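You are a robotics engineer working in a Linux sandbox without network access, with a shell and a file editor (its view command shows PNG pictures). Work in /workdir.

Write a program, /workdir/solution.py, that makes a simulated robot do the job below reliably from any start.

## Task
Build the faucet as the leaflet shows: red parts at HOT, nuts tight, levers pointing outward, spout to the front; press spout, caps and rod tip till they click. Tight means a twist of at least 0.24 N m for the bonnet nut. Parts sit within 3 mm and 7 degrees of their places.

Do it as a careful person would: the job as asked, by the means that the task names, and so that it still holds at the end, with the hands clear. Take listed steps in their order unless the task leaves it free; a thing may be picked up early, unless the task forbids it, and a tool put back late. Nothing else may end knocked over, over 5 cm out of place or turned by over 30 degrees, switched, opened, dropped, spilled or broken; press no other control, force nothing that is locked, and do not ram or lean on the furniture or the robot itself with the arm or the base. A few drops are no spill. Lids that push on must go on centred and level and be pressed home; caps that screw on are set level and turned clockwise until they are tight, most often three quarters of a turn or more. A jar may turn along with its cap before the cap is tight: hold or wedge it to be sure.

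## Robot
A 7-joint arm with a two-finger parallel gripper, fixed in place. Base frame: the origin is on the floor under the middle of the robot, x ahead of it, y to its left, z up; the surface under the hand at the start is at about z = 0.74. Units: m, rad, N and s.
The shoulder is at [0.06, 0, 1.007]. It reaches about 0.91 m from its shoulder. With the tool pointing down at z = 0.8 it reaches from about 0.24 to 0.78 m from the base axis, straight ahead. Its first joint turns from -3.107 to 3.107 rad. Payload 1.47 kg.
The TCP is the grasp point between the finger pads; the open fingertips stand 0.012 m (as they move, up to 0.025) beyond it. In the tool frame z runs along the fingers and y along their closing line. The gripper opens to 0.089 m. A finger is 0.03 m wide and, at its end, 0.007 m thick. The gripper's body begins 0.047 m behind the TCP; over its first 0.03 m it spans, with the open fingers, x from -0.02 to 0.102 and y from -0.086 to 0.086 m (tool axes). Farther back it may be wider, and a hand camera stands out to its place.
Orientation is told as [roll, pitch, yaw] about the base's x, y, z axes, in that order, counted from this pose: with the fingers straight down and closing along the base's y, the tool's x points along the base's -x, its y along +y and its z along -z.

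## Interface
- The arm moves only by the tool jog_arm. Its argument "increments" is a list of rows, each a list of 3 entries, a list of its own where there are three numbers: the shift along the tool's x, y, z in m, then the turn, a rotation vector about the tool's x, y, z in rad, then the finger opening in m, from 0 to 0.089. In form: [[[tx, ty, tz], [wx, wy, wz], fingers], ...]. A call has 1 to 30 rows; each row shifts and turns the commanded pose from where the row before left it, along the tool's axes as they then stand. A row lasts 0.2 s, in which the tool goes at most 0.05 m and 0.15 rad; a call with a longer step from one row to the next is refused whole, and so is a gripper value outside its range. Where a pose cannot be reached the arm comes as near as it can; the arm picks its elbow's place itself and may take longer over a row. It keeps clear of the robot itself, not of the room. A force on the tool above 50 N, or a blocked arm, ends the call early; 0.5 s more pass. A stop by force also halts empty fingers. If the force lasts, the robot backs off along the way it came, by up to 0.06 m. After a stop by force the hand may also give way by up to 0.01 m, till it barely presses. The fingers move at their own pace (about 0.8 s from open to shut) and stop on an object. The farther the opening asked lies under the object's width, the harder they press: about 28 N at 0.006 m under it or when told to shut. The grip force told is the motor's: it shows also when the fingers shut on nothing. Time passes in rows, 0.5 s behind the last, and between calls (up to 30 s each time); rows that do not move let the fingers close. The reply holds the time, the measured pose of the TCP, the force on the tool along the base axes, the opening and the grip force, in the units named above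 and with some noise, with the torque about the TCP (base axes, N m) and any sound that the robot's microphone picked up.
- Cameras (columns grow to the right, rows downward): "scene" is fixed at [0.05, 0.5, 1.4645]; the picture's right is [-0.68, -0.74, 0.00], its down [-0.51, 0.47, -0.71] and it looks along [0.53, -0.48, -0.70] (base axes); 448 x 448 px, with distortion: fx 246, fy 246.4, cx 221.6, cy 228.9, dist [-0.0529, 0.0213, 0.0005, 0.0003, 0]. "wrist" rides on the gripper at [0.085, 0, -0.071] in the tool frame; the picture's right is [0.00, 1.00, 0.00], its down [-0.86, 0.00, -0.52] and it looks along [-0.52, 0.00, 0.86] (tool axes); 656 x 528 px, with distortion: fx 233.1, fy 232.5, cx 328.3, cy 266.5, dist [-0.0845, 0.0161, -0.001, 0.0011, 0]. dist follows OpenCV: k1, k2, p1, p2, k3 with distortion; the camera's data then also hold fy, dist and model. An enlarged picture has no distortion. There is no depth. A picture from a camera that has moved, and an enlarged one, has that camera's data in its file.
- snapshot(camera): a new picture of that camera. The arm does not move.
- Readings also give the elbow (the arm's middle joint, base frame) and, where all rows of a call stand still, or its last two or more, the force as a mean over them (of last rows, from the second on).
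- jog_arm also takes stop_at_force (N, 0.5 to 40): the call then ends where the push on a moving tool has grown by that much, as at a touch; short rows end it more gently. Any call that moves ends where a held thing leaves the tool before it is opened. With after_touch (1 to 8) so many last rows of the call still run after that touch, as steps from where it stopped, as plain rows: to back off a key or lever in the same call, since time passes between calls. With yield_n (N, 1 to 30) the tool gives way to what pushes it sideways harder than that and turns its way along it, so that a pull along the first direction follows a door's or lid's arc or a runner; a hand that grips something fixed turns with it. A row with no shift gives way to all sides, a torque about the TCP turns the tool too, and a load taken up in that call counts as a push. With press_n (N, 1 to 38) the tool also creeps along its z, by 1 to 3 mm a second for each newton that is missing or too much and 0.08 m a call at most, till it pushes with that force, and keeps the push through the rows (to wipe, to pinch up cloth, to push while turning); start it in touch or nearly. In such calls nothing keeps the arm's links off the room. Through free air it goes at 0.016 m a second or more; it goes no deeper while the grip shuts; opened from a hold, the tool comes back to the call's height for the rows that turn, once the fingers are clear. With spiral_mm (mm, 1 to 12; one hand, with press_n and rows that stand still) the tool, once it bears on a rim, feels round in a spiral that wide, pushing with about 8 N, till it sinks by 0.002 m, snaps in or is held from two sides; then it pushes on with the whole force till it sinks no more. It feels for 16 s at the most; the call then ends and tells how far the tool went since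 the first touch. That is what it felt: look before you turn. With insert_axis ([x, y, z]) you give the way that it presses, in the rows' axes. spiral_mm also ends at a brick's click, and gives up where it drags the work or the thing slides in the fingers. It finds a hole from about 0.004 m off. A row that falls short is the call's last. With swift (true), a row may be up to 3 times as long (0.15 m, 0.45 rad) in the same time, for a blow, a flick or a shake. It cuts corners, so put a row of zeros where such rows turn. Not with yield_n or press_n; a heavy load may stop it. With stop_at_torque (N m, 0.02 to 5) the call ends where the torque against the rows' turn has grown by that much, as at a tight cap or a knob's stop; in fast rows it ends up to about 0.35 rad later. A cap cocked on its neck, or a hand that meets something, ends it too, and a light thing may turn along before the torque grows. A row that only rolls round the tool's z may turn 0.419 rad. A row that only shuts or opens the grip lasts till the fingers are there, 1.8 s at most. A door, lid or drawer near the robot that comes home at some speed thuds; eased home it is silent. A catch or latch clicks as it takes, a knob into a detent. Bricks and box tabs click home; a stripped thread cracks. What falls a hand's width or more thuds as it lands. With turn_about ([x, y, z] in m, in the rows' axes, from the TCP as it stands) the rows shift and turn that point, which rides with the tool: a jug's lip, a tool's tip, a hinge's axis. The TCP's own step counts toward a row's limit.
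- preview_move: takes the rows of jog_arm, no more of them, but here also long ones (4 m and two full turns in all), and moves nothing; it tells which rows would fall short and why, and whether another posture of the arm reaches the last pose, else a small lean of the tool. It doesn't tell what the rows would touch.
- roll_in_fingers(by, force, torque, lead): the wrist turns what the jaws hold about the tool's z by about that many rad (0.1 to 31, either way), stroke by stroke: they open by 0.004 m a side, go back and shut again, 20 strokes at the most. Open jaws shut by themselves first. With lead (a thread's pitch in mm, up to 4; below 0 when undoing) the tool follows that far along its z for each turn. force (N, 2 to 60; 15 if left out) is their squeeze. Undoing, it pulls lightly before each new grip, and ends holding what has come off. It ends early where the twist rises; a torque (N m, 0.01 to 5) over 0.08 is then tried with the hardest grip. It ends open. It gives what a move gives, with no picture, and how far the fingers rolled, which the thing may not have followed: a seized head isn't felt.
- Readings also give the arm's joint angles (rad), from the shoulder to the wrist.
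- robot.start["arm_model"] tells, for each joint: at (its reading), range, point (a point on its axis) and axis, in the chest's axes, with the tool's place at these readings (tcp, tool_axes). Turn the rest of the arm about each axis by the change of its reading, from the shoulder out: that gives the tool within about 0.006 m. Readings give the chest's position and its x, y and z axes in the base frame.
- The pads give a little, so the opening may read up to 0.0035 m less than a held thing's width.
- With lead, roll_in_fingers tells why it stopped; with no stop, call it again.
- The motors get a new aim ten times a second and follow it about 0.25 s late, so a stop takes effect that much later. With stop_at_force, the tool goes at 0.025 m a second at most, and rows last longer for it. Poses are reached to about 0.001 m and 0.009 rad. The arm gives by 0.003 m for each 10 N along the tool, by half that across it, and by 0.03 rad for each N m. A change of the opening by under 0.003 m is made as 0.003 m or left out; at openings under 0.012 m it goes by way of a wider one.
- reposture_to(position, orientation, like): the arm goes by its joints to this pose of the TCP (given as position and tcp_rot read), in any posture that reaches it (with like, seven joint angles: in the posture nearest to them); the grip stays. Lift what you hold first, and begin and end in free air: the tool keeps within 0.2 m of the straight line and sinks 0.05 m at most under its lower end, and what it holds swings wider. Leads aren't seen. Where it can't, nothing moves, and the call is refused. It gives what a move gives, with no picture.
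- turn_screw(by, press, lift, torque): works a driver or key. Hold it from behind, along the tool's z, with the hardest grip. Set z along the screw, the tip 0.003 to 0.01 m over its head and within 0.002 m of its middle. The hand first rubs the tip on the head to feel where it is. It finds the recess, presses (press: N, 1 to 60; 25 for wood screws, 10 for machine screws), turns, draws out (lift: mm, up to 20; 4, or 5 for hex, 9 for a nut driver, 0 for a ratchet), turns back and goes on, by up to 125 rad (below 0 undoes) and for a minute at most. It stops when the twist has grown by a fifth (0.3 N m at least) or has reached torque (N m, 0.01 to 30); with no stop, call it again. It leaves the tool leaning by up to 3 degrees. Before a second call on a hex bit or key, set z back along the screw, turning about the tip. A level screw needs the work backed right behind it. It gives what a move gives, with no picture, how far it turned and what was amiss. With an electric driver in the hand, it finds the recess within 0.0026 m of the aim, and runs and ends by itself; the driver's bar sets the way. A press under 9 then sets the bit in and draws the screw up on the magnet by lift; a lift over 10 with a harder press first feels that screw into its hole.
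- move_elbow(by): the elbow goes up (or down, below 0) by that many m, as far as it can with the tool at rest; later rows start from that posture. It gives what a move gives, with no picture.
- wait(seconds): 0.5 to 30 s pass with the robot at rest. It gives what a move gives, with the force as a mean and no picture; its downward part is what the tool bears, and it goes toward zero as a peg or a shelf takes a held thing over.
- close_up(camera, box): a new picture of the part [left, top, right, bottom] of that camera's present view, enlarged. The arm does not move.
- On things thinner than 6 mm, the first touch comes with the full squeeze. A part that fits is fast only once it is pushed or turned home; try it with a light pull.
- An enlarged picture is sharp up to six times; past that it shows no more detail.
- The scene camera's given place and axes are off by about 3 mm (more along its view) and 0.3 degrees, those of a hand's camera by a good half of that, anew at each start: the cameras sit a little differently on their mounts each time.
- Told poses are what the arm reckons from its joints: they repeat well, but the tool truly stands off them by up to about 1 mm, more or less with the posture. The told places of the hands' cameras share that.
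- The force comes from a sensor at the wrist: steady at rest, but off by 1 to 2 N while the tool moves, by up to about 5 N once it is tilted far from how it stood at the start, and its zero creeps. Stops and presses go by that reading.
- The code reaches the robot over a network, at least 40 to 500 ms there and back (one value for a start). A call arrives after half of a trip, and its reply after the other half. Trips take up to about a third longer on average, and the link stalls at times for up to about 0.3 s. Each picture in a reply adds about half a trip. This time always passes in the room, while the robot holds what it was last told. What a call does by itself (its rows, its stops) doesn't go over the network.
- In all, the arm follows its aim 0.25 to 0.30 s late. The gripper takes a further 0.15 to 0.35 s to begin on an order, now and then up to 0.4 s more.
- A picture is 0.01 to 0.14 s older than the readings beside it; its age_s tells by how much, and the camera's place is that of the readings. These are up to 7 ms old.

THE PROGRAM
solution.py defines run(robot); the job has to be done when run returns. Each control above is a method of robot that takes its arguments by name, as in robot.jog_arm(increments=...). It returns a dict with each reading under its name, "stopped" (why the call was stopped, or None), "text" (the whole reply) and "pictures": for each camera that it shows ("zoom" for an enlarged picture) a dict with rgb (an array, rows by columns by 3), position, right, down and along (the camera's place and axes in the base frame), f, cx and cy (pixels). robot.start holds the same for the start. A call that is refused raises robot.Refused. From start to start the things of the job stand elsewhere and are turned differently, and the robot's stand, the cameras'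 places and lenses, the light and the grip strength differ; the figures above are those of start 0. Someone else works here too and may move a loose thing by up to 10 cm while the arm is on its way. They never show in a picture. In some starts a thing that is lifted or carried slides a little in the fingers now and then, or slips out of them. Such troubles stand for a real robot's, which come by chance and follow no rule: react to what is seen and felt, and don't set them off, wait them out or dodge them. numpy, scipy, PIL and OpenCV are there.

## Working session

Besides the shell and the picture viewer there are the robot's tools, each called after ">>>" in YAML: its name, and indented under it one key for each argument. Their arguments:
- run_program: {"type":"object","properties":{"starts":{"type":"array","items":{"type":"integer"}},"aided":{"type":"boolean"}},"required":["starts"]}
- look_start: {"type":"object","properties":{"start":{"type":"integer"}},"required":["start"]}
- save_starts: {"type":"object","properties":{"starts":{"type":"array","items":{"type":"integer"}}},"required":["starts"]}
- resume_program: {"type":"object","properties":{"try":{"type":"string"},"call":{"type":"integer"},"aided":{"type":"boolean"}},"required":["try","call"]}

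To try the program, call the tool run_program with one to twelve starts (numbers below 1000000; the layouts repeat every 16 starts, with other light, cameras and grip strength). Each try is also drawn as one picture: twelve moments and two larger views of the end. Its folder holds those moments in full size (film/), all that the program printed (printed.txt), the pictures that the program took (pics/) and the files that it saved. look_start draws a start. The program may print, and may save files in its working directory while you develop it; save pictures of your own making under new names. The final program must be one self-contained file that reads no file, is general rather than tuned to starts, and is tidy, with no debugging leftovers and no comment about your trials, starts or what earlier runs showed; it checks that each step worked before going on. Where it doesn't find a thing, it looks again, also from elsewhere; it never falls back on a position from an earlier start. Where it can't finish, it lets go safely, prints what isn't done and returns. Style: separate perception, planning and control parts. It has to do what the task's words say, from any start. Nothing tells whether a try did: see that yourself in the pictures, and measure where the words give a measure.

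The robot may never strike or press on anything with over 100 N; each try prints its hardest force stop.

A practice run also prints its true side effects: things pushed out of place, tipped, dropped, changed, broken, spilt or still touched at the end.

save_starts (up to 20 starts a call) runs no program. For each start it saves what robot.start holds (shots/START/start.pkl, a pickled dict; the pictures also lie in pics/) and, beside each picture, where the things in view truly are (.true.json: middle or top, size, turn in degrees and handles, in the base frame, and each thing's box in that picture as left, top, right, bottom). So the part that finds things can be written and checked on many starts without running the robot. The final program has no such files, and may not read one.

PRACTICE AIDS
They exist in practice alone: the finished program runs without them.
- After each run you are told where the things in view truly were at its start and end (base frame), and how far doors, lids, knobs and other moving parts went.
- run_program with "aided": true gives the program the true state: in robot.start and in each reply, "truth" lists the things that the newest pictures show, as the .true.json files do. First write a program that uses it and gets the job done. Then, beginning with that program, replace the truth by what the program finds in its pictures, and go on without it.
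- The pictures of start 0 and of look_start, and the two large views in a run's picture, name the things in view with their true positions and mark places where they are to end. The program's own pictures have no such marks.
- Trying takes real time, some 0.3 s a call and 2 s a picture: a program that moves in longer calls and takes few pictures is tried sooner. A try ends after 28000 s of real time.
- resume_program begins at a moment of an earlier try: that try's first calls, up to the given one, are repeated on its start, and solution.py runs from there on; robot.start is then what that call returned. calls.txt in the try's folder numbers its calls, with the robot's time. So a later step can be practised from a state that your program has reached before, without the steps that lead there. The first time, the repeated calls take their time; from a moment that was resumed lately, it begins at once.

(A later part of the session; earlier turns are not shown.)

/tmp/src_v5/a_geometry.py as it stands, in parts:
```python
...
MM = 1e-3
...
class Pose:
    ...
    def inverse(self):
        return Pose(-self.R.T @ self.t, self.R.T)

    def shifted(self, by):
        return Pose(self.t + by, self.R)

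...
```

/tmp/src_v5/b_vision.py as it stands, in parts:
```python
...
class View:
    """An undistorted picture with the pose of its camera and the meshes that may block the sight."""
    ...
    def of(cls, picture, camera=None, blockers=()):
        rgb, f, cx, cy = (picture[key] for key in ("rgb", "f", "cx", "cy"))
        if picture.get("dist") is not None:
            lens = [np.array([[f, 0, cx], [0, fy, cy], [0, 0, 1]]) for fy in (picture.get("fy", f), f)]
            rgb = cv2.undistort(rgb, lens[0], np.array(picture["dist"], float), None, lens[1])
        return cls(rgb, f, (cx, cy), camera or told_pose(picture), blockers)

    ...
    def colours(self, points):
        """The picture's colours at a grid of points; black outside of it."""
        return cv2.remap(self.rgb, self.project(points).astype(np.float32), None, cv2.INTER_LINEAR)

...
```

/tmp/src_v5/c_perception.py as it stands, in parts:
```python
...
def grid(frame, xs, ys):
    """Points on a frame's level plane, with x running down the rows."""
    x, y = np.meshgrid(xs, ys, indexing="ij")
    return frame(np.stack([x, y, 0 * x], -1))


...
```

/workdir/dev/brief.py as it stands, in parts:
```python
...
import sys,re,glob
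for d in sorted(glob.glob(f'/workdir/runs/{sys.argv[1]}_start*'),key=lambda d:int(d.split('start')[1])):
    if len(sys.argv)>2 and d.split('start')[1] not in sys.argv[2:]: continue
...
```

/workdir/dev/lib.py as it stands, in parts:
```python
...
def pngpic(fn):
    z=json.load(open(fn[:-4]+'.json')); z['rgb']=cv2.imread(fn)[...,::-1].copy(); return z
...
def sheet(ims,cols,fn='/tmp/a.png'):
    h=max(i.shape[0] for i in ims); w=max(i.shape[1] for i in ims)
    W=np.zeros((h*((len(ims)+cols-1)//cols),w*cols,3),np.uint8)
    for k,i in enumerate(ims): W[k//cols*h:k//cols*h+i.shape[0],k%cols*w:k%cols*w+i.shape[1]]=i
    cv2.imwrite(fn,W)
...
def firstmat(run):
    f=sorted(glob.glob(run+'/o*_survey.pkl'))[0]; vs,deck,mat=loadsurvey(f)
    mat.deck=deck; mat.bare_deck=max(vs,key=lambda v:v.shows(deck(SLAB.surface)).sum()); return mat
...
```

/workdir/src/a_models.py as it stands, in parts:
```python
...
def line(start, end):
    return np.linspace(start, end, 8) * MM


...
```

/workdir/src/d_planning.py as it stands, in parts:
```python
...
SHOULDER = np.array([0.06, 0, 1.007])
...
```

```bash
cd /workdir && awk '/STEP tip/,/END/' runs/035_start35/log.txt | cut -c1-215 | head -70
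```

```text
[700|1809] STEP tip (guide) real 4404s
[704|1817]   locate tip s=0.83 at [460.3 319.5 749.1] moved [0.  0.1 0.8] tilt 0.5 yaw 6 err [0.4 0.5 0.1] tilt 0 yaw 135.0
[704|1817]   plan cost 0.02 grip-lean 0 lean 0 roll -0.04 at [ 0.  0. 27.] open 30 (0.9s)
[706|1822]   take tip s=0.82 d(tool)=[ 0.1 -0.2 -0. ] err [0.4 0.7 0.1] tilt 0 yaw 135.0
[712|1830]     grip 15.6 of 16.0 F [-0.1 -0.1  0.1] 27.8N
[715|1834]     heard thud F [0.6, -0.3, -0.7]
[716|1837] TROUBLE test drop at [0.46  0.32  0.904] in ['run', 'place', 'insert', 'carry', '_go1']
[722|1848]   on_post tip s=0.35 off [-0.6 -1.1 28.3] tilt 16 err [ 19.5 160.3 134.2] tilt 180 yaw -151.0
[734|1866] spot [('tip', 1.0, [-91, -103]), ('spout', 0.61, [-113, -340])] missing []
[738|1906]   locate spout s=0.69 at [704.1  96.3 750.2] moved [-4.1 -5.6 -1.5] tilt 4.7 yaw -135 err [ 3.3  1.6 -2.5] tilt 5 yaw -45.0
[742|1914]   locate tip s=0.53 at [528.  256.2 766.8] moved [-0.2  0.3  0.1] tilt 179.4 yaw -43 err [1.  1.2 1.8] tilt 180 yaw -151.0
[746|1926]   locate tip s=0.73 at [527.5 255.  764.5] moved [-0.6 -1.2 -2.3] tilt 179.7 yaw -109 err [ 0.4 -0.  -0.5] tilt 180 yaw -151.0
[746|1926]   no plan (0.0s)
[746|1926]   no plan (0.1s)
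[746|1926]   plan cost 5.26 grip-lean 124 lean 56 roll 0.04 at [-5.2  0.  16.3] open 30 (0.4s)
[748|1949]   take tip s=0.66 d(tool)=[-0.1 -0.3 -0.1] err [ 0.1  0.1 -0.5] tilt 180 yaw -151.0
[752|1956]     grip 16.0 of 16.0 F [-0.1 -0.1  0.1] 28.2N
[754|1962] TROUBLE the arm fell short (out of reach) at [0.564 0.164 0.909] in ['carry', '_go1', 'go', 'travel', 'move']
[757|1966] TROUBLE the robot refused a move (it found no way there; nothing moved) at [0.519 0.15  1.056] in ['_go1', 'go', 'f', 'unwind', 'command']
[759|1967]   in_hand tip s=0.56 d(tool)=[ 0.7  0.2 -0.6] r=[-0.   0.2 -0.5] err [ 0.5 -0.7  0.3] tilt 122 yaw -161.0
[760|1967]     heard thud F [0.3, -0.6, -0.2]
[760|1967]     stopped: stopped in row 12: the held thing left the tool; the commanded pose is now the measured one
[760|1972] TROUBLE the part left the fingers at [0.58  0.139 0.929] in ['move', 'follow', 'command', '_note2', 'note']
[761|1972]     heard thud, thud F [0.4, -0.3, -0.4]
[763|1983]     unwound [-0.01 -0.03  0.27  1.69  0.01  1.48 -0.  ]
[767|1993]   on_post tip s=0.34 off [ 5.9 -2.8 21.8] tilt 32 err [ 53.2 728.9 875.8] tilt 0 yaw 102.0
[779|2011] spot [('tip', 0.62, [-182, -341]), ('spout', 0.59, [-113, -340])] missing []
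[783|2050]   locate spout s=0.65 at [703.8  96.1 749.6] moved [-4.2 -5.5 -2. ] tilt 4.5 yaw -134 err [ 3.2  1.4 -3. ] tilt 5 yaw -45.0
[787|2059]   locate tip s=0.15 at [638.7  25.7 756.8] moved [11.5 -2.9  0.2] tilt 90.6 yaw 38 err [147.6 330.4 748.7] tilt 0 yaw 102.0
[791|2067]   locate tip s=0.25 at [ 638.  -121.3  746.6] moved [-5.4 -6.  -0.6] tilt 87.9 yaw 43 err [147.6 184.  738.9] tilt 0 yaw 102.0
[795|2078]   locate tip s=0.28 at [424.9 431.3 761.9] moved [ 4.9 -3.5 -7.7] tilt 26.8 yaw -9 err [-73.2 745.3 761.1] tilt 0 yaw 102.0
[799|2089]   locate tip s=0.16 at [689.1  29.5 756.3] moved [ 15.7 -23.2   2.3] tilt 69.6 yaw 33 err [187.4 345.3 751.1] tilt 0 yaw 102.0
[803|2098]   locate tip s=0.29 at [411.1 209.2 756.5] moved [  9.5 -15.2  -2.9] tilt 86.6 yaw -44 err [-90.5 514.6 749. ] tilt 0 yaw 102.0
[807|2114]   locate tip s=0.28 at [399.2 210.5 754.2] moved [-4.1 -6.8 -0.3] tilt 74.9 yaw 128 err [-90.9 516.6 748.3] tilt 0 yaw 102.0
[819|2138] spot [('tip', 0.58, [-273, -397])] missing []
[823|2158]   locate tip s=0.24 at [605.  -93.2 748.1] moved [  4.1 -17.3   0.4] tilt 90.9 yaw -143 err [114.7 212.2 740. ] tilt 0 yaw 102.0
[827|2169]   locate tip s=0.33 at [543.5 451.4 775. ] moved [9.5 2.1 0.6] tilt 73.4 yaw -45 err [ 42.1 757.  769.2] tilt 0 yaw 102.0
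[831|2178]   locate tip s=0.35 at [631.2 337.9 778.5] moved [-4.7 13.2  1.3] tilt 97.0 yaw -41 err [140.2 655.  769.5] tilt 0 yaw 102.0
[835|2192]   locate tip s=0.46 at [344.4 267.  755.2] moved [ 19.1 -19.8  -0.4] tilt 81.4 yaw 118 err [-145.6  572.8  748.4] tilt 0 yaw 102.0
[839|2206]   locate tip s=0.43 at [345.4 266.2 757. ] moved [ 0.8 -1.2  0.7] tilt 89.5 yaw 123 err [-144.9  571.6  749.1] tilt 0 yaw 102.0
[839|2206] TROUBLE the tip is not where it was at [0.367 0.26  0.854] in ['run', '_fit2', 'run', 'place', 'take_for']
[853|2231] spot [('tip', 0.62, [-150, -355]), ('spout', 0.58, [-113, -340])] missing []
[857|2270]   locate spout s=0.69 at [704.2  96.5 749.9] moved [-4.2 -5.2 -1.9] tilt 4.7 yaw -135 err [ 3.3  1.8 -2.9] tilt 5 yaw -45.0
[861|2279]   locate tip s=0.11 at [653.   32.3 757.4] moved [-15.6   3.6   1.2] tilt 86.6 yaw 37 err [152.2 349.7 749.8] tilt 0 yaw 102.0
[865|2289]   locate tip s=0.08 at [619.4  16.3 756.8] moved [1.8 2.3 0.4] tilt 88.4 yaw -127 err [129.8 322.5 749. ] tilt 0 yaw 102.0
[869|2299]   locate tip s=0.26 at [468.1 421.1 768.5] moved [-2.9 -2.4 -0.2] tilt 4.0 yaw 6 err [-27.4 731.8 768.5] tilt 0 yaw 102.0
[873|2309]   locate tip s=0.36 at [367.6 243.  754.3] moved [-11.1   7.7  -3.5] tilt 75.2 yaw 84 err [-122.8  548.6  748.4] tilt 0 yaw 102.0
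[877|2324]   locate tip s=0.47 at [344.3 266.8 755.4] moved [ 18.4 -19.   -3.4] tilt 82.5 yaw 122 err [-145.8  572.5  748.4] tilt 0 yaw 102.0
[881|2337]   locate tip s=0.39 at [345.2 265.9 756. ] moved [ 0.9 -1.   0.4] tilt 84.4 yaw 166 err [-144.9  571.5  748.8] tilt 0 yaw 102.0
[881|2337] TROUBLE the tip is not where it was at [0.348 0.279 0.854] in ['run', '_fit2', 'run', 'place', 'take_for']
[895|2365] spot [('spout', 0.58, [-113, -340])] missing ['tip']
[899|2405]   locate spout s=0.70 at [704.1  96.6 750.5] moved [-4.  -5.2 -1.3] tilt 4.7 yaw -135 err [ 3.3  1.9 -2.2] tilt 5 yaw -45.0
[903|2413]   locate tip s=0.26 at [636.6 314.2 770.2] moved [ 0.2  1.4 -2.4] tilt 21.6 yaw 4 err [143.  623.4 769.6] tilt 0 yaw 102.0
[907|2422]   locate tip s=0.25 at [484.1  32.9 747.3] moved [-9.3  0.8 -0.7] tilt 92.4 yaw -114 err [ -6.2 338.3 738.9] tilt 0 yaw 102.0
[911|2431]   locate tip s=0.33 at [344.  266.4 755.8] moved [ 18.8 -17.3  -3.2] tilt 83.8 yaw 88 err [-145.6  572.8  748.7] tilt 0 yaw 102.0
[915|2445]   locate tip s=0.22 at [474.1 404.  768.4] moved [-8.7  6.4 -0.2] tilt 4.8 yaw 5 err [-22.4 714.6 768.4] tilt 0 yaw 102.0
[927|2465] spot [('tip', 0.44, [-275, -189])] missing []
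[932|2487]     unwound [ 0.08 -0.02  0.11  1.68  0.    1.48 -0.  ]
[934|2490]   locate tip s=0.24 at [470.7  55.  747.2] moved [ 6.3 -3.5  0.2] tilt 86.3 yaw -135 err [-30.9 371.7 739.7] tilt 0 yaw 102.0
[938|2500]   locate tip s=0.28 at [481.1 381.7 771.2] moved [ 8.3 -1.2  1.5] tilt 25.0 yaw 5 err [-16.7 689.8 770.5] tilt 0 yaw 102.0
[942|2509]   locate tip s=0.29 at [625.8 349.9 771.4] moved [-1.4  4.2  2.1] tilt 21.8 yaw 2 err [131.7 663.2 770.8] tilt 0 yaw 102.0
[946|2519]   locate tip s=0.24 at [516.3 462.8 775.8] moved [-2.8  2.   2.3] tilt 64.7 yaw 108 err [ 13.1 773.2 771.2] tilt 0 yaw 102.0
[950|2528]   locate tip s=0.26 at [461.3 479.4 784.6] moved [-13.9  -5.6  -0. ] tilt 179.3 yaw -112 err [-34.6 790.4 768.6] tilt 0 yaw 102.0
[962|2550] spot [('tip', 0.7, [-291, 560])] missing []
[966|2564]   locate tip s=0.18 at [-86.6 577.  748.6] moved [-3.5  1.3  0.5] tilt 92.9 yaw 174 err [-581.7  896.   740.2] tilt 0 yaw 102.0
[970|2571]   locate tip s=0.20 at [-59.8 558.1 746.8] moved [  6.8 -13.7  -0.6] tilt 88.2 yaw -13 err [-553.9  876.8  739.1] tilt 0 yaw 102.0
[975|2585]   locate tip s=0.25 at [ 686.7 -178.5  748.6] moved [ -5.6 -10.5   0.7] tilt 92.3 yaw -135 err [196.5 127.  740.3] tilt 0 yaw 102.0
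[979|2596]   locate tip s=0.17 at [163.8 312.7 748.5] moved [6.9 3.9 0.6] tilt 92.1 yaw 173 err [-331.2  631.6  740.2] tilt 0 yaw 102.0
[983|2606]   locate tip s=0.17 at [-64.9 537.6 747.9] moved [-2.4  7.7  0. ] tilt 92.7 yaw -9 err [-559.7  856.5  739.5] tilt 0 yaw 102.0
[988|2619]     unwound [ 0.76 -0.03  0.5   1.69  0.01  1.48 -0.01]
```

```bash
cd /workdir && grep -h -B1 "passed its limit at" runs/035_start35/log.txt | grep TROUBLE | sed 's/.*limit at \([0-9]*\) N.* at \(\[[^]]*\]\) in/\1 \2/' | cut -c1-120; grep -h "stopped:" runs/035_start35/log.txt | cut -c1-110 | tail -32; echo; awk '/STEP red cartridge/,/STEP blue cartridge/' runs/035_start33/log.txt | grep -v "^\S* *spot\|touch" | cut -c1-170
```

```text
[1022|2711] TROUBLE the arm fell short (out of reach) at [-0.102  0.646  0.847] in ['approach', '_go1', 'go', 'travel', 
96 [-0.11   0.623  0.861] ['approach', '_go1', 'go', 'travel', 'move']
[1027|2722] TROUBLE the arm fell short (out of reach) at [-0.11   0.636  0.853] in ['approach', '_go1', 'go', 'travel', 
103 [-0.12   0.614  0.876] ['approach', '_go1', 'go', 'travel', 'move']
57 [-0.117  0.632  0.848] ['approach', '_go1', 'go', 'travel', 'move']
98 [-0.11   0.624  0.864] ['approach', '_go1', 'go', 'travel', 'move']
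57 [-0.1    0.636  0.917] ['approach', '_go1', 'go', 'travel', 'move']
70 [-0.113  0.62   0.87 ] ['approach', '_go1', 'go', 'travel', 'move']
[1553|4046] TROUBLE the arm fell short (out of reach) at [-0.105  0.648  0.848] in ['approach', '_go1', 'go', 'travel', 
125 [-0.111  0.622  0.871] ['approach', '_go1', 'go', 'travel', 'move']
[247|550]     stopped: the twist at the wrist rose to the torque asked for
[248|597]     stopped: the twist at the wrist rose to the torque asked for
[249|622]     stopped: the twist at the wrist rose to the torque asked for
[318|818]     stopped: the twist at the wrist rose to the torque asked for
[319|866]     stopped: the twist at the wrist rose to the torque asked for
[461|1327]     stopped: stopped in row 8: the held thing left the tool; the commanded pose is now the measured
[760|1967]     stopped: stopped in row 12: the held thing left the tool; the commanded pose is now the measure
[1023|2711]     stopped: stopped in row 3: the force on the tool passed its limit at 69 N (the readings are fr
[1026|2718]     stopped: stopped in row 11: the force on the tool passed its limit at 96 N (the readings are f
[1028|2722]     stopped: stopped in row 4: the force on the tool passed its limit at 57 N (the readings are fr
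[1031|2728]     stopped: stopped in row 11: the force on the tool passed its limit at 103 N (the readings are 
[1294|3399]     stopped: stopped in row 1: the force on the tool passed its limit at 57 N (the readings are fr
[1298|3408]     stopped: stopped in row 11: the force on the tool passed its limit at 98 N (the readings are f
[1396|3643]     stopped: stopped in row 20: the force on the tool passed its limit at 57 N (the readings are f
[1400|3656]     stopped: stopped in row 11: the force on the tool passed its limit at 70 N (the readings are f
[1554|4046]     stopped: stopped in row 3: the force on the tool passed its limit at 57 N (the readings are fr
[1557|4052]     stopped: stopped in row 11: the force on the tool passed its limit at 125 N (the readings are 
[1682|4347]     stopped: stopped in row 10: the arm was blocked (arm near the robot's body); the commanded pos

[170|330] STEP red cartridge (left) real 1123s
[174|336]   locate red cartridge s=0.68 at [590.8 320.9 749.6] moved [ 0.2 -0.2  0.1] tilt 0.2 yaw 135 err [ 0.8 -0.9  1.1] tilt 0 yaw -45.0
[174|336]   plan cost 0.05 grip-lean 0 lean 0 roll 0.24 at [ 0.   0.  78.2] open 21 (4.6s)
[176|342]   take cartridge s=0.69 d(tool)=[ 0.2 -0.3  0. ] err [ 0.7 -0.6  1.1] tilt 0 yaw -45.0
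[179|347]     grip 7.5 of 7.4 F [ 0.2 -0.   0.1] 28.3N
[183|355] TROUBLE test drop at [0.416 0.419 0.942] in ['run', 'place', 'insert', 'carry', '_go1']
[189|364]   on_post red cartridge s=0.27 off [-4.7 -8.6 -3.7] tilt 9 err [  38.1 -102.9   20.9] tilt 0 yaw -45.0
[205|422]   locate spout s=0.63 at [597.2 130.2 750.2] moved [-1.8 -2.1 -0.9] tilt 2.3 yaw -135 err [ 1.9  1.  -1.8] tilt 2 yaw -45.0
[209|429]   locate red cartridge s=0.49 at [418.  385.7 785.5] moved [-2.   7.4  1.7] tilt 101.4 yaw 22 err [ 0.6 -0.7  0.3] tilt 103 yaw 105.0
[213|449]   locate bell s=0.60 at [687.5 140.7 747.5] moved [ 0.7 -2.  -1.1] tilt 18.0 yaw -3 err [-0.5 -1.2  0.9] tilt 18 yaw -143.0
[217|458]   locate bell s=0.67 at [ 49.  492.3 749.7] moved [-1.4 -0.5 -1.4] tilt 0.1 yaw -4 err [1.  0.4 1.2] tilt 0 yaw 65.0
[221|466]   locate red cartridge s=0.53 at [418.8 385.9 787.4] moved [0.1 0.2 0.8] tilt 103.1 yaw 11 err [ 0.7 -0.5  1.2] tilt 103 yaw 105.0
[221|466]   no plan (2.3s)
[225|491]   locate wide cup s=0.67 at [590.8 321.1 749.7] moved [0.  0.2 0.2] tilt 0.2 yaw -1 
[225|491]   no plan (3.4s)
[225|491]   plan cost 4.29 grip-lean 101 lean 4 roll 1.14 at [68.1  0.  11.6] open 15 (2.9s)
[227|508]   take cartridge s=0.61 d(tool)=[ 0.3 -0.3  0. ] err [ 0.4 -0.3  1.2] tilt 103 yaw 105.0
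[233|516]     grip 7.5 of 7.4 F [0.1 0.  0. ] 27.6N
[237|526]   in_hand cartridge s=0.55 d(tool)=[ 0.1 -0.2  1.1] r=[ 0.  -0.9 -0.3] err [-0.6 -0.4  0.6] tilt 90 yaw -65.0
[244|534]     SET DOWN tilt 90 lean 10
[248|541]   locate red cartridge s=0.44 at [566.6 240.7 765.8] moved [-2.4 -1.8  0.9] tilt 100.4 yaw -31 err [-0.  -1.3  0.2] tilt 102 yaw 28.0
[248|541]   no plan (0.0s)
[252|552]   locate wide cup s=0.64 at [590.4 321.  749.1] moved [-0.3 -0.1 -0.6] tilt 0.5 yaw -1 
[252|552]   no plan (0.0s)
[252|552]   no plan (0.0s)
[252|552]   no plan (0.0s)
[258|573]     SHOVED
[262|578]   locate red cartridge s=0.47 at [566.7 240.4 766.1] moved [-23.5   6.5  -0.9] tilt 101.3 yaw -30 err [ 0.  -1.3 -0. ] tilt 102 yaw 28.0
[262|578]   no plan (0.0s)
[266|590]   locate wide cup s=0.51 at [590.4 320.6 749.2] moved [ 0.1 -0.3  0. ] tilt 2.1 yaw -0 
[266|590]   no plan (0.0s)
[266|590]   no plan (0.0s)
[266|590]   no plan (0.0s)
[274|613]     SHOVED
[278|618]   locate red cartridge s=0.47 at [567.  240.5 766.6] moved [-22.7   6.5   0.3] tilt 101.3 yaw -31 err [ 0.3 -1.2  0.4] tilt 102 yaw 28.0
[278|618]   no plan (0.0s)
[282|630]   locate wide cup s=0.60 at [590.8 321.  749.5] moved [0.3 0.3 0.3] tilt 0.5 yaw -1 
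[282|630]   no plan (0.0s)
[282|630]   no plan (0.1s)
[282|630]   no plan (0.0s)
[289|653]     SHOVED
[293|658]   locate red cartridge s=0.46 at [566.7 240.4 766.4] moved [-23.3   5.9  -0.1] tilt 101.4 yaw -31 err [ 0.  -1.4  0.2] tilt 102 yaw 28.0
[293|658]   no plan (0.0s)
[297|670]   locate wide cup s=0.62 at [590.6 320.6 748.7] moved [-0.2 -0.4 -0.7] tilt 0.8 yaw -1 
[297|670]   no plan (0.2s)
[297|670]   no plan (0.0s)
[297|670]   no plan (0.0s)
[304|694]     SHOVED
[308|699]   locate red cartridge s=0.51 at [566.9 240.3 766.4] moved [-23.2   6.3  -0.4] tilt 101.5 yaw -62 err [ 0.3 -1.3  0.1] tilt 102 yaw 28.0
[308|699]   no plan (0.0s)
[312|713]   locate wide cup s=0.67 at [590.9 320.8 749.6] moved [0.3 0.2 0.9] tilt 0.2 yaw -2 
[312|713]   plan cost 5.26 grip-lean 45 lean 57 roll 0.05 at [28.4  0.  63.6] open 21 (0.1s)
[314|720]   take cartridge s=0.53 d(tool)=[-0.1 -1.8 -0.2] err [-0.8  0.2  0.1] tilt 102 yaw 28.0
[320|726]     grip 7.5 of 7.4 F [ 0.3 -0.  -0.2] 27.9N
[324|737]   in_hand cartridge s=0.52 d(tool)=[-0.7 -0.1  1.4] r=[ 0.3 -1.5 -0.2] err [ 0.3 -0.3  0.4] tilt 1 yaw -60.0
[326|738]   in_hand cartridge s=0.53 d(tool)=[ 0.1  0.  -0. ] r=[ 0.2 -1.2  0.1] err [-0.  -0.3  0.4] tilt 2 yaw -60.0
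[327|738]   insert mesh s=0.60 d(tool)=[ 1.  -0.1 -0.9] 
[332|746] TROUBLE the red cartridge does not come to lie well at [0.562 0.369 0.85 ] in ['run', '_fit2', 'run', 'place', 'take_for']
[338|754]   on_post red cartridge s=0.26 off [-1.   9.5  2. ] tilt 9 err [  36.8 -102.2   26.6] tilt 0 yaw -45.0
[354|812]   locate spout s=0.63 at [596.7 131.1 750.3] moved [-2.  -1.7 -0.7] tilt 2.3 yaw -135 err [ 1.5  1.8 -1.7] tilt 2 yaw -45.0
[358|819]   locate red cartridge s=0.68 at [590.  322.4 749.7] moved [0.1 0.3 0.1] tilt 0.2 yaw 120 err [-0.  -0.5  1.2] tilt 0 yaw -60.0
[362|827]   locate bell s=0.66 at [ 48.  491.9 749.6] moved [-4.6 -4.6 -4. ] tilt 0.1 yaw -1 err [-0.1 -0.1  1.1] tilt 0 yaw 65.0
[366|836]   locate bell s=0.71 at [686.9 141.8 747. ] moved [ 0.6 -2.2 -2.9] tilt 18.0 yaw -4 err [-1.1 -0.1  0.4] tilt 18 yaw -143.0
[370|843]   locate red cartridge s=0.66 at [589.9 322.6 749.5] moved [-0.1  0.2 -0.2] tilt 0.1 yaw 120 err [-0.1 -0.3  1. ] tilt 0 yaw -60.0
[370|843]   plan cost 0.29 grip-lean 0 lean 0 roll -1.59 at [ 0.   0.  78.2] open 21 (0.0s)
[372|849]   take cartridge s=0.72 d(tool)=[ 0.4  0.3 -0. ] err [-0.1 -0.8  1. ] tilt 0 yaw -60.0
[378|856]     grip 7.5 of 7.4 F [-0.  -0.1 -0.1] 28.3N
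[382|866]   in_hand cartridge s=0.58 d(tool)=[-0.1 -0.2 -0.8] r=[-0.2 -0.9 -0.7] err [-0.8  0.2  1.7] tilt 0 yaw 135.0
[383|866]   insert valve s=0.66 d(tool)=[ 0.7 -0.2 -0. ] 
[393|878]   check cartridge s=0.63 d(tool)=[ 0.5 -0.6 -0.8] r=[-0.1  0.4  2.4] err [-0.1 -0.5  0.6] tilt 0 yaw 134.0
[393|878] STEP blue cartridge (right) real 2353s
```

```bash
cd /workdir && python3 - <<'EOF'
import cv2,numpy as np
a=cv2.imread('runs/035_start33/film.png'); b=cv2.imread('runs/035_start35/film.png')
cv2.imwrite('/tmp/a.png',np.vstack([a[400:],b[400:]]))
EOF
```

```text
(no output)
```

View /tmp/a.png

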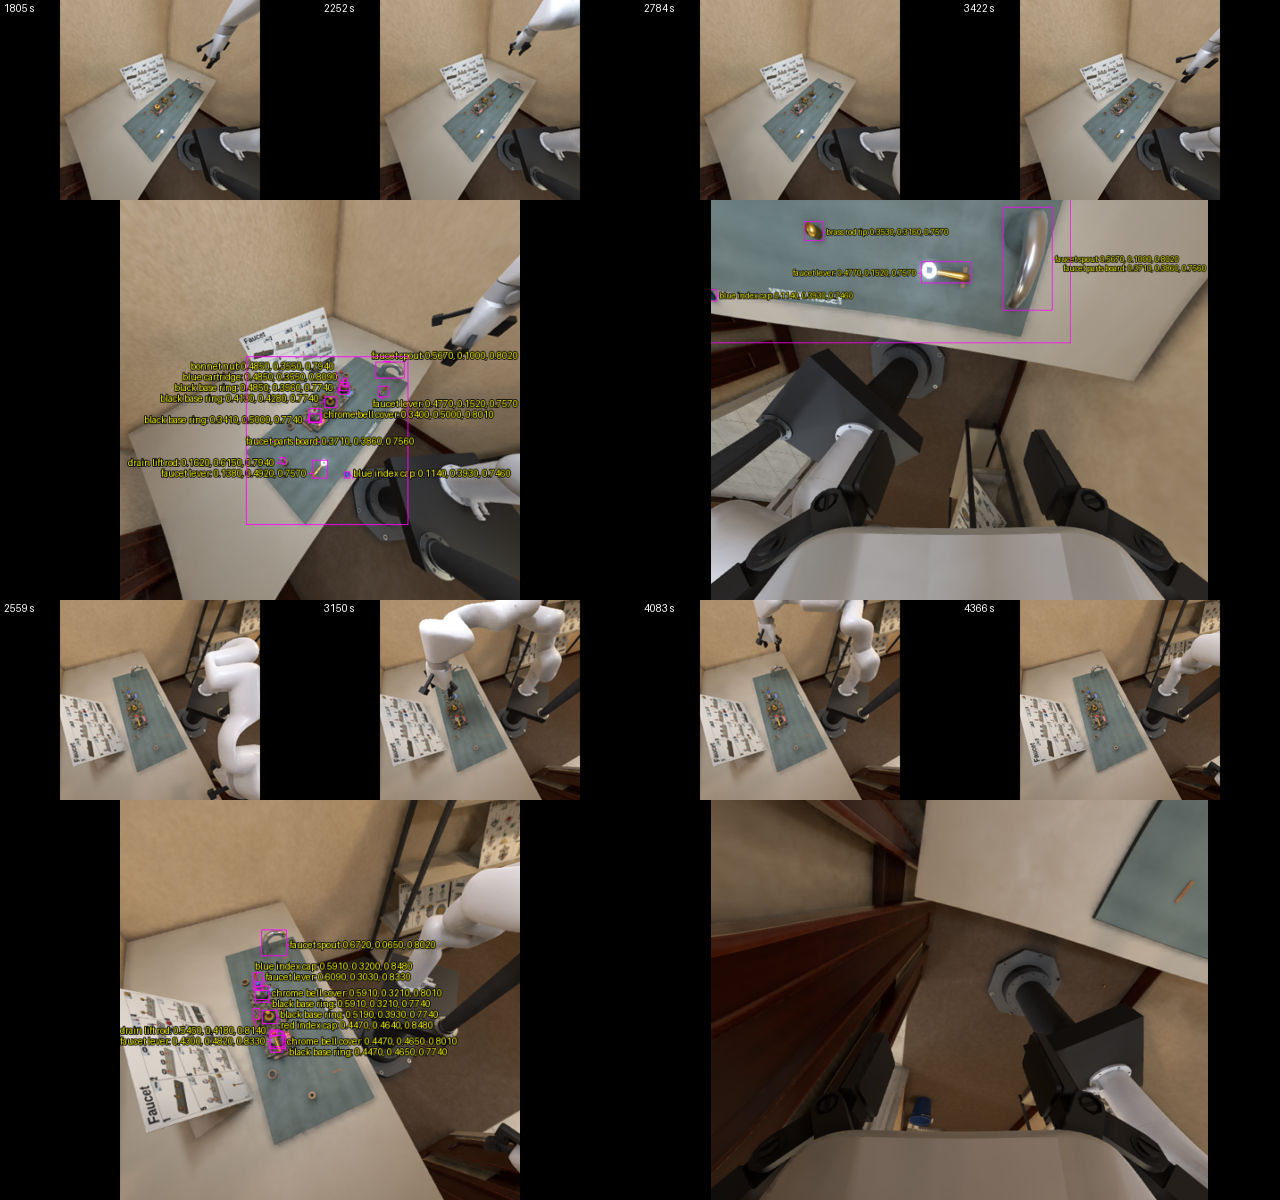

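```bash
cd /workdir && cat > /tmp/t1.py <<'EOF'
exec(open('/workdir/dev/lib.py').read())
ims=[]
for run in ['035_start32','035_start33','035_start34','035_start35','035_start36','035_start40','035_start42','035_start47','034_start21','034_start22','034_start23','034_start25']:
    d='/workdir/runs/'+run; m=firstmat(d); deck=m.deck
    v=View.of(pngpic(d+'/pics/004_wrist.png')); s=View.of(pngpic(d+'/pics/002_scene.png'))
    xs,ys=np.arange(.5,-.5,-.004),np.arange(.9,-.9,-.004)
    P=grid(deck.shifted(-Z*.009),xs,ys); im=v.colours(P); im2=s.colours(P); im=np.where(im.any(-1,keepdims=True),im,im2)[...,::-1].copy()
    for y in (-.7,-.6,-.5,.5,.6,.7): cv2.line(im,(int((.9-y)/.004),0),(int((.9-y)/.004),250),(255,0,255) if abs(y)==.6 else (255,255,0),1)
    for x in (-.3,): cv2.line(im,(0,int((.5-x)/.004)),(450,int((.5-x)/.004)),(255,0,255),1)
    cv2.putText(im,run[9:],(3,14),0,.5,(0,0,255)); ims.append(im); print(run,(deck.inverse()(m.frame.t)/MM).round(),(m.half/MM).round(),(deck.inverse()(SHOULDER)/MM).round())
sheet(ims,3)
EOF
python3 /tmp/t1.py
```

```text
Traceback (most recent call last):
  File "/tmp/t1.py", line 5, in <module>
    v=View.of(pngpic(d+'/pics/004_wrist.png')); s=View.of(pngpic(d+'/pics/002_scene.png'))
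              ~~~~~~^^^^^^^^^^^^^^^^^^^^^^^^^
  File "<string>", line 5, in pngpic
FileNotFoundError: [Errno 2] No such file or directory: '/workdir/runs/035_start32/pics/004_wrist.json'
```

View /tmp/a.png

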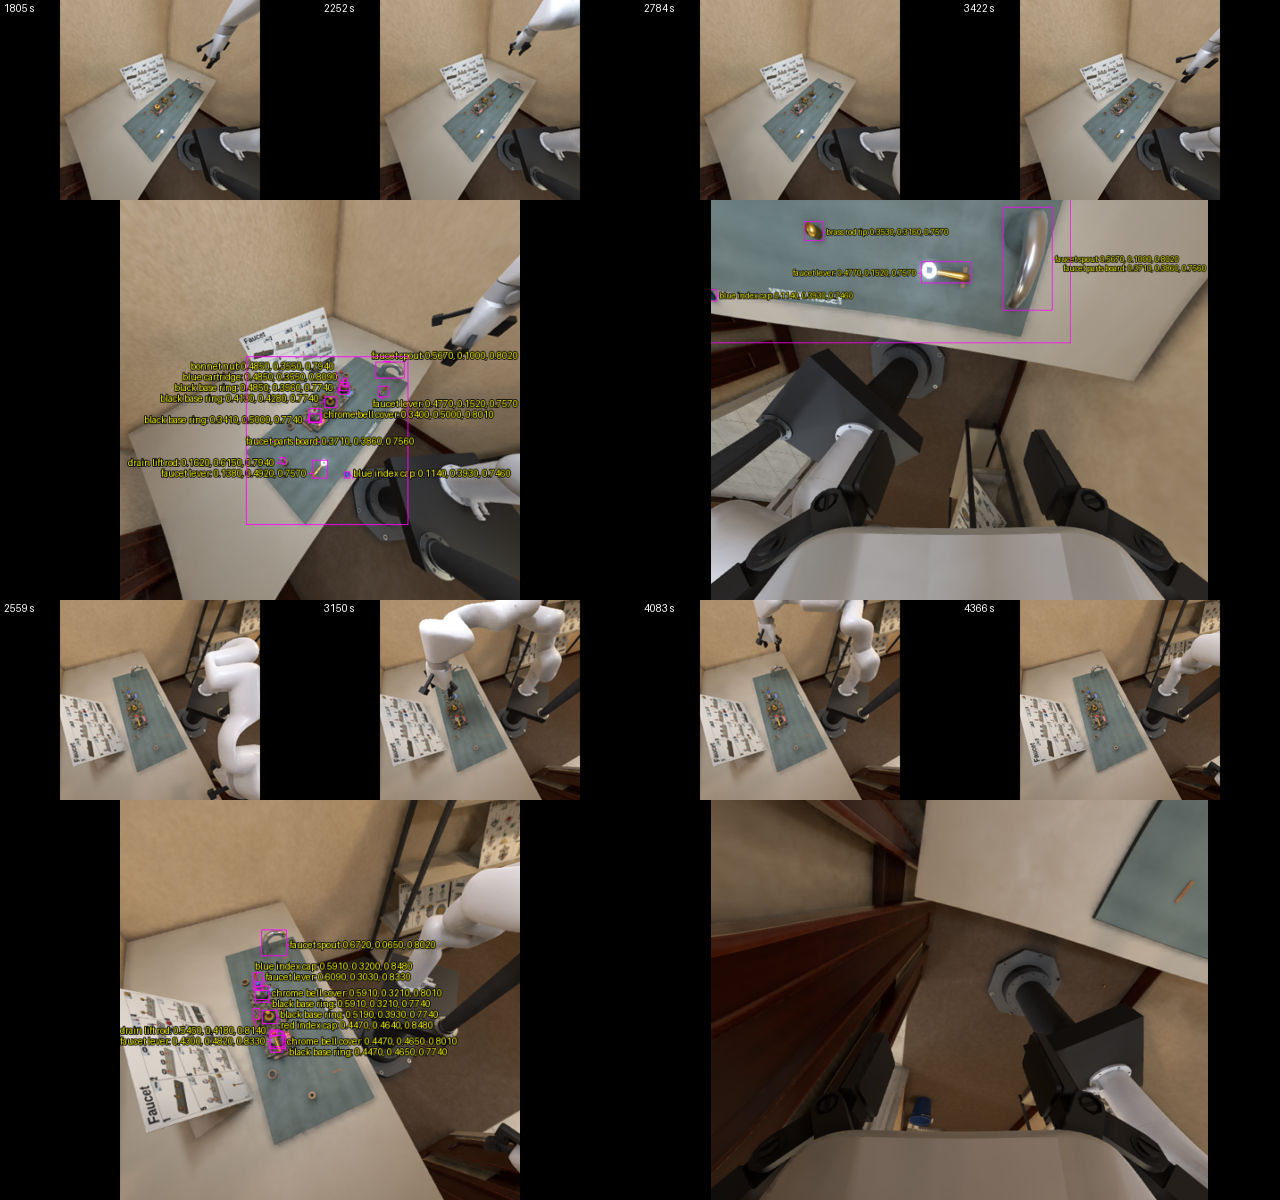

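```bash
cd /workdir && sed -i "s#pngpic(d+'/pics/004_wrist.png')#pngpic(sorted(glob.glob(d+'/pics/00[3-9]_wrist.png'))[0])#" /tmp/t1.py && python3 /tmp/t1.py
```

```text
035_start32 [-59.   1.   0.] [165. 390.] [-485.  -10.  258.]
035_start33 [-60.  -1.   0.] [165. 389.] [-552.  -52.  257.]
035_start34 [-59.   0.  -0.] [165. 389.] [-602.   -2.  258.]
035_start35 [-59.   1.   0.] [166. 390.] [-603.   47.  258.]
035_start36 [-59.   1.   0.] [166. 390.] [-503.  -52.  258.]
035_start40 [-59.   0.   0.] [166. 390.] [-503.  -53.  258.]
035_start42 [-59.   1.   0.] [166. 390.] [-503.   98.  258.]
035_start47 [-59.   1.   0.] [165. 390.] [-603.   97.  258.]
034_start21 [-59.  -0.  -0.] [166. 389.] [-602.   -2.  258.]
034_start22 [-59.  -0.   0.] [165. 390.] [-553.   -3.  258.]
034_start23 [-59.   1.   0.] [166. 390.] [-553.   48.  258.]
034_start25 [-58.   1.   0.] [166. 390.] [-553.   -3.  258.]
```

View /tmp/a.png

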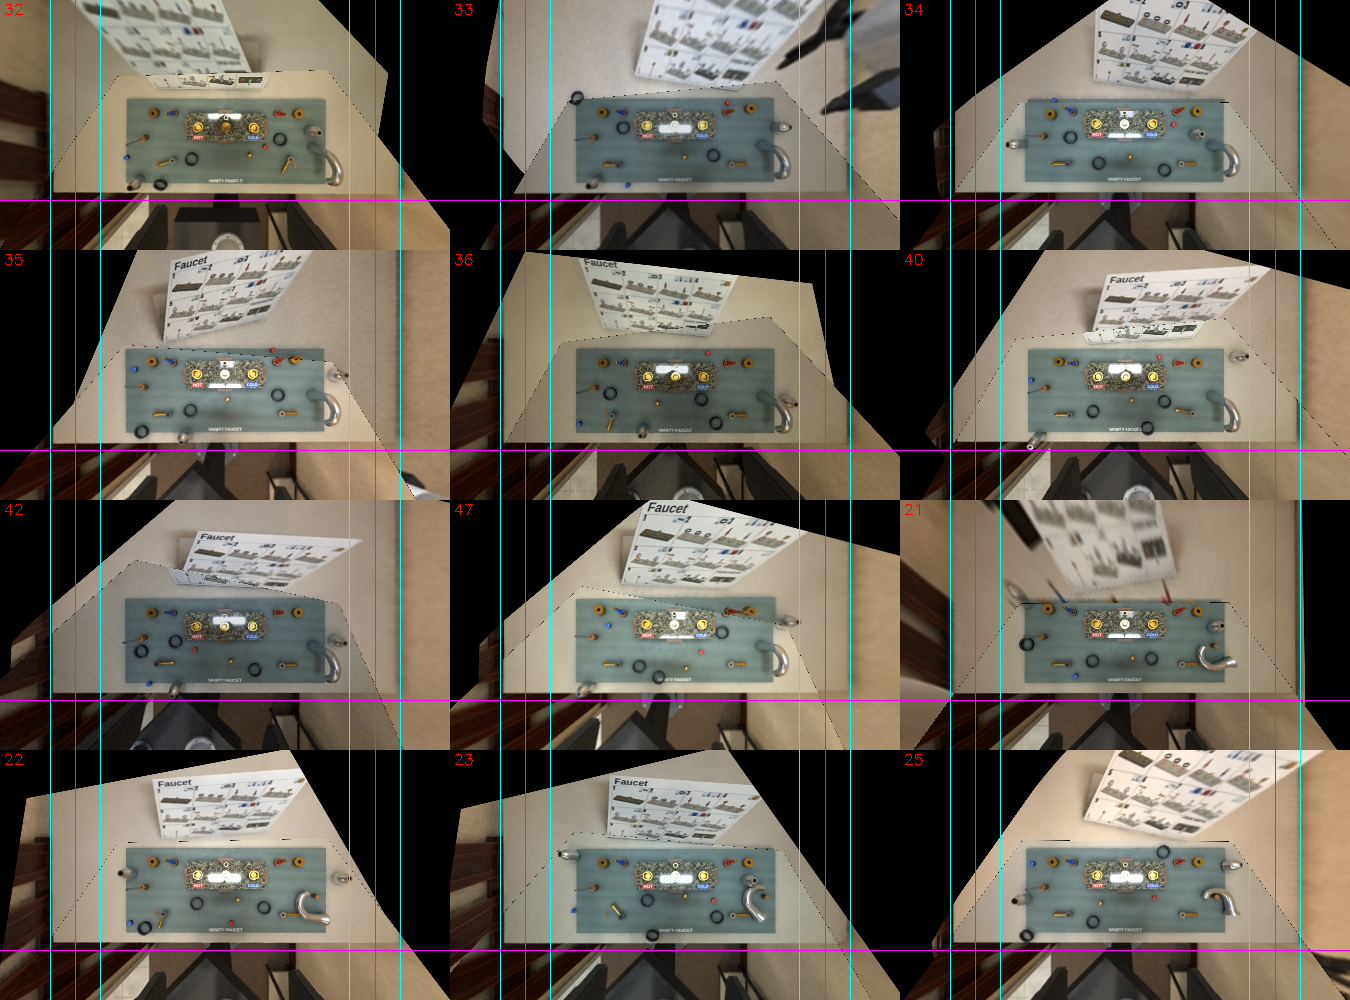

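```bash
cd /workdir && awk '/STEP spout/,/END/' runs/035_start34/log.txt | grep -v "^\S* *spot\|no plan\|peg" | cut -c1-170 | head -42; echo; awk '/STEP blue cart/,/END/' runs/035_start40/log.txt | grep -v "^\S* *spot\|bell\|spout" | cut -c1-170 | head -32
```

```text
[664|1428] STEP spout (stub) real 3718s
[668|1435]   locate spout s=0.69 at [668.5 131.6 750.5] moved [-0.1 -0.   0.2] tilt 4.7 yaw -135 err [ 2.2  2.3 -2.3] tilt 5 yaw -45.0
[668|1435]   plan cost 0.10 grip-lean 0 lean 5 roll 0.57 at [ 0.   0.  59.7] open 43 (3.1s)
[670|1441]   take spout s=0.70 d(tool)=[ 0.2 -0.3  0. ] err [ 2.2  2.6 -2.3] tilt 5 yaw -45.0
[674|1451]     grip 29.1 of 28.8 F [0.8 0.5 1. ] 27.5N
[678|1458] TROUBLE test drop at [0.552 0.281 0.988] in ['run', 'place', 'insert', 'carry', '_go1']
[684|1468]   on_post spout s=0.35 off [-5.9 -3.3 -1.4] tilt 9 err [-141.   322.8   67.3] tilt 98 yaw 142.0
[700|1534]   locate spout s=0.74 at [660.4 160.9 771. ] moved [-0.6  4.3  0.9] tilt 97.7 yaw -94 err [ 2.2  2.7 -1. ] tilt 98 yaw 142.0
[704|1540]   locate spout s=0.71 at [660.4 160.9 771.3] moved [-0.  -0.   0.2] tilt 97.7 yaw -93 err [ 2.2  2.7 -0.7] tilt 98 yaw 142.0
[712|1559]     touch [  6.4 -25.6  -0.1] F [-0.2  0.   0.1]
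[713|1561]     SHOVED
[717|1567]   locate spout s=0.72 at [660.4 163.3 770.9] moved [ 1.8 -1.8  0.1] tilt 97.7 yaw -91 err [ 1.9  2.6 -0.7] tilt 98 yaw 141.0
[725|1586]     touch [  6.7 -24.2   0.3] F [ 0.   0.1 -0.5]
[726|1587]     SHOVED
[730|1594]   locate spout s=0.70 at [659.1 171.4 770.7] moved [ 2.5 -0.6 -0.2] tilt 97.8 yaw -86 err [ 1.6  3.8 -0.7] tilt 98 yaw 144.0
[741|1615]     touch [  6.6 -24.2   0.6] F [0. 0. 0.]
[742|1616]     SHOVED
[746|1622]   locate spout s=0.72 at [658.5 176.5 771.2] moved [ 2.5 -1.8  0.1] tilt 97.9 yaw -82 err [ 2.1  3.8 -0.1] tilt 98 yaw 145.0
[754|1641]     touch [  5.6 -23.1   0.6] F [ 0.2 -0.9  0.7]
[755|1642]     SHOVED
[759|1649]   locate spout s=0.66 at [659.  180.9 771.1] moved [ 5.9 -4.3 -3.7] tilt 94.1 yaw -88 err [ 1.2  3.3 -0.3] tilt 94 yaw -127.0
[770|1682]     touch [  3.6 -13.8  -0.2] F [0.  0.1 0. ]
[771|1683]     SHOVED
[775|1690]   locate spout s=0.67 at [651.7 204.2 772. ] moved [8.8 0.2 0.9] tilt 94.3 yaw -73 err [0.7 4.6 0.5] tilt 94 yaw -112.0
[785|1726]     SHOVED
[785|1726] TROUBLE the spout does not come to lie well at [0.626 0.177 0.838] in ['run', '_fit2', 'run', 'place', 'take_for']
[803|1781]   locate spout s=0.68 at [640.7 217.6 771. ] moved [-2.9 -1.5 -0.7] tilt 94.1 yaw -62 err [-0.4  4.3 -0.3] tilt 94 yaw -101.0
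[807|1787]   locate spout s=0.68 at [640.7 217.7 771. ] moved [ 0.   0.1 -0.1] tilt 94.3 yaw -61 err [-0.4  4.4 -0.3] tilt 94 yaw -101.0
[819|1810]     SHOVED
[823|1816]   locate spout s=0.61 at [619.6 227.3 770.5] moved [17.5  5.3  0.2] tilt 94.5 yaw -47 err [-1.2  4.  -0.6] tilt 94 yaw -88.0
[832|1844]     touch [26.9  6.8  0.3] F [ 0.   0.1 -0.2]
[833|1845]     SHOVED
[837|1851]   locate spout s=0.67 at [612.1 228.8 771.2] moved [-1.2  1.7  0.2] tilt 94.3 yaw -44 err [-1.1  4.  -0.1] tilt 94 yaw -85.0
[849|1878]     SHOVED
[853|1884]   locate spout s=0.67 at [579.6 213.1 770.9] moved [ 2.4 -3.6 -0.3] tilt 94.7 yaw -30 err [-2.1  2.7 -0.3] tilt 95 yaw -83.0
[860|1914]     touch [0.7 0.4 7.7] F [ 1.4 -0.2  2.2]
[861|1916]     SHOVED
[865|1921]   locate spout s=0.67 at [579.5 213.3 771. ] moved [-0.2  0.2  0. ] tilt 94.7 yaw -30 err [-2.3  2.9 -0.3] tilt 95 yaw -83.0
[874|1939]     touch [ 0.9 -0.2  7.4] F [ 0.9 -0.3  2. ]
[875|1940]     SHOVED
[879|1946]   locate spout s=0.61 at [579.  213.2 770.9] moved [-0.1 -0.1  0.2] tilt 94.9 yaw -29 err [-2.4  2.8 -0.1] tilt 95 yaw -83.0
[886|1964]     touch [ 1.2 -0.4  6.5] F [1.1 0.  2.7]

[138|261] STEP blue cartridge (right) real 736s
[142|268]   locate blue cartridge s=0.72 at [271.8 569.5 749.2] moved [0.  0.2 0.3] tilt 0.0 yaw 135 err [-0.2  0.5  0.7] tilt 0 yaw -45.0
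[142|268]   plan cost 0.05 grip-lean 0 lean 0 roll -0.44 at [ 0.   0.  78.2] open 21 (14.5s)
[144|277]   take cartridge s=0.74 d(tool)=[0.4 0.2 0. ] err [0.2 0.6 0.7] tilt 0 yaw -45.0
[147|283]     grip 7.5 of 7.4 F [0.1 0.1 0.2] 28.0N
[151|291] TROUBLE test drop at [0.374 0.39  0.945] in ['run', 'place', 'insert', 'carry', '_go1']
[157|301]   on_post blue cartridge s=0.29 off [  0.2 -10.3  -3.5] tilt 10 err [141.7 -50.   35.4] tilt 123 yaw -78.0
[177|369]   locate blue cartridge s=0.47 at [337.  388.8 790.1] moved [-0.  -0.5 -0.5] tilt 123.1 yaw -59 err [-0.4 -0.7  0.2] tilt 123 yaw -78.0
[181|394]   locate blue cartridge s=0.47 at [337.  389.1 790. ] moved [ 0.1  0.3 -0.1] tilt 123.2 yaw -59 err [-0.3 -0.4  0.1] tilt 123 yaw -78.0
[181|394]   no plan (0.0s)
[185|420]   locate wide cup s=0.67 at [554.9 286.6 748.9] moved [-0.1  0.  -0.1] tilt 0.1 yaw -0 
[185|420]   no plan (0.0s)
[185|420]   plan cost 4.21 grip-lean 124 lean 1 roll -0.49 at [ 59.1   0.  -13.2] open 21 (0.4s)
[187|434]   take cartridge s=0.45 d(tool)=[-0.7 -0.1  0. ] err [-0.9 -0.6  0.1] tilt 123 yaw -78.0
[190|442]     grip 9.9 of 7.4 F [ 0.5 -0.2 -0.1] 28.1N
[190|442] TROUBLE the fingers missed the blue cartridge at [0.285 0.359 0.776] in ['_fit2', 'run', 'place', 'take_for', 'take']
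[212|509]   locate blue cartridge s=0.48 at [336.7 389.2 789.8] moved [-0.6 -0.3 -1. ] tilt 123.4 yaw -63 err [-0.4 -0.4 -0.3] tilt 123 yaw -79.0
[216|533]   locate blue cartridge s=0.45 at [336.7 389.3 790.1] moved [0.  0.1 0.2] tilt 123.6 yaw -61 err [-0.4 -0.3 -0.1] tilt 123 yaw -79.0
[216|533]   no plan (0.0s)
[220|561]   locate wide cup s=0.67 at [555.2 287.1 749.3] moved [0.2 0.5 0.5] tilt 0.1 yaw -1 
[220|561]   no plan (0.0s)
[220|561]   plan cost 5.20 grip-lean 124 lean 1 roll -0.45 at [ 59.1   0.  -13.2] open 21 (0.5s)
[222|576]   take cartridge s=0.44 d(tool)=[-0.1 -0.   0. ] err [-0.5 -0.3 -0.1] tilt 123 yaw -79.0
[225|583]     grip 10.5 of 7.4 F [ 0.  -0.4  0.4] 28.5N
[225|583] TROUBLE the fingers missed the blue cartridge at [0.286 0.359 0.776] in ['_fit2', 'run', 'place', 'take_for', 'take']
[247|650]   locate blue cartridge s=0.47 at [336.8 389.5 790. ] moved [-0.3 -0.8 -0.9] tilt 123.3 yaw -64 err [-0.5  0.1 -0.1] tilt 123 yaw -80.0
[251|677]   locate blue cartridge s=0.47 at [336.9 389.1 790.6] moved [ 0.2 -0.2  0.3] tilt 123.8 yaw -60 err [-0.3 -0.2  0.3] tilt 123 yaw -80.0
[251|677]   no plan (0.0s)
[255|704]   locate wide cup s=0.69 at [555.2 286.8 749. ] moved [ 0.  -0.3 -0.3] tilt 0.1 yaw -2 
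[255|704]   no plan (0.0s)
[255|704]   plan cost 6.20 grip-lean 124 lean 0 roll -0.48 at [ 59.1   0.  -13.2] open 21 (0.2s)
[257|717]   take cartridge s=0.45 d(tool)=[-0.2 -0.3 -0. ] err [-0.6  0.   0.3] tilt 123 yaw -80.0
```

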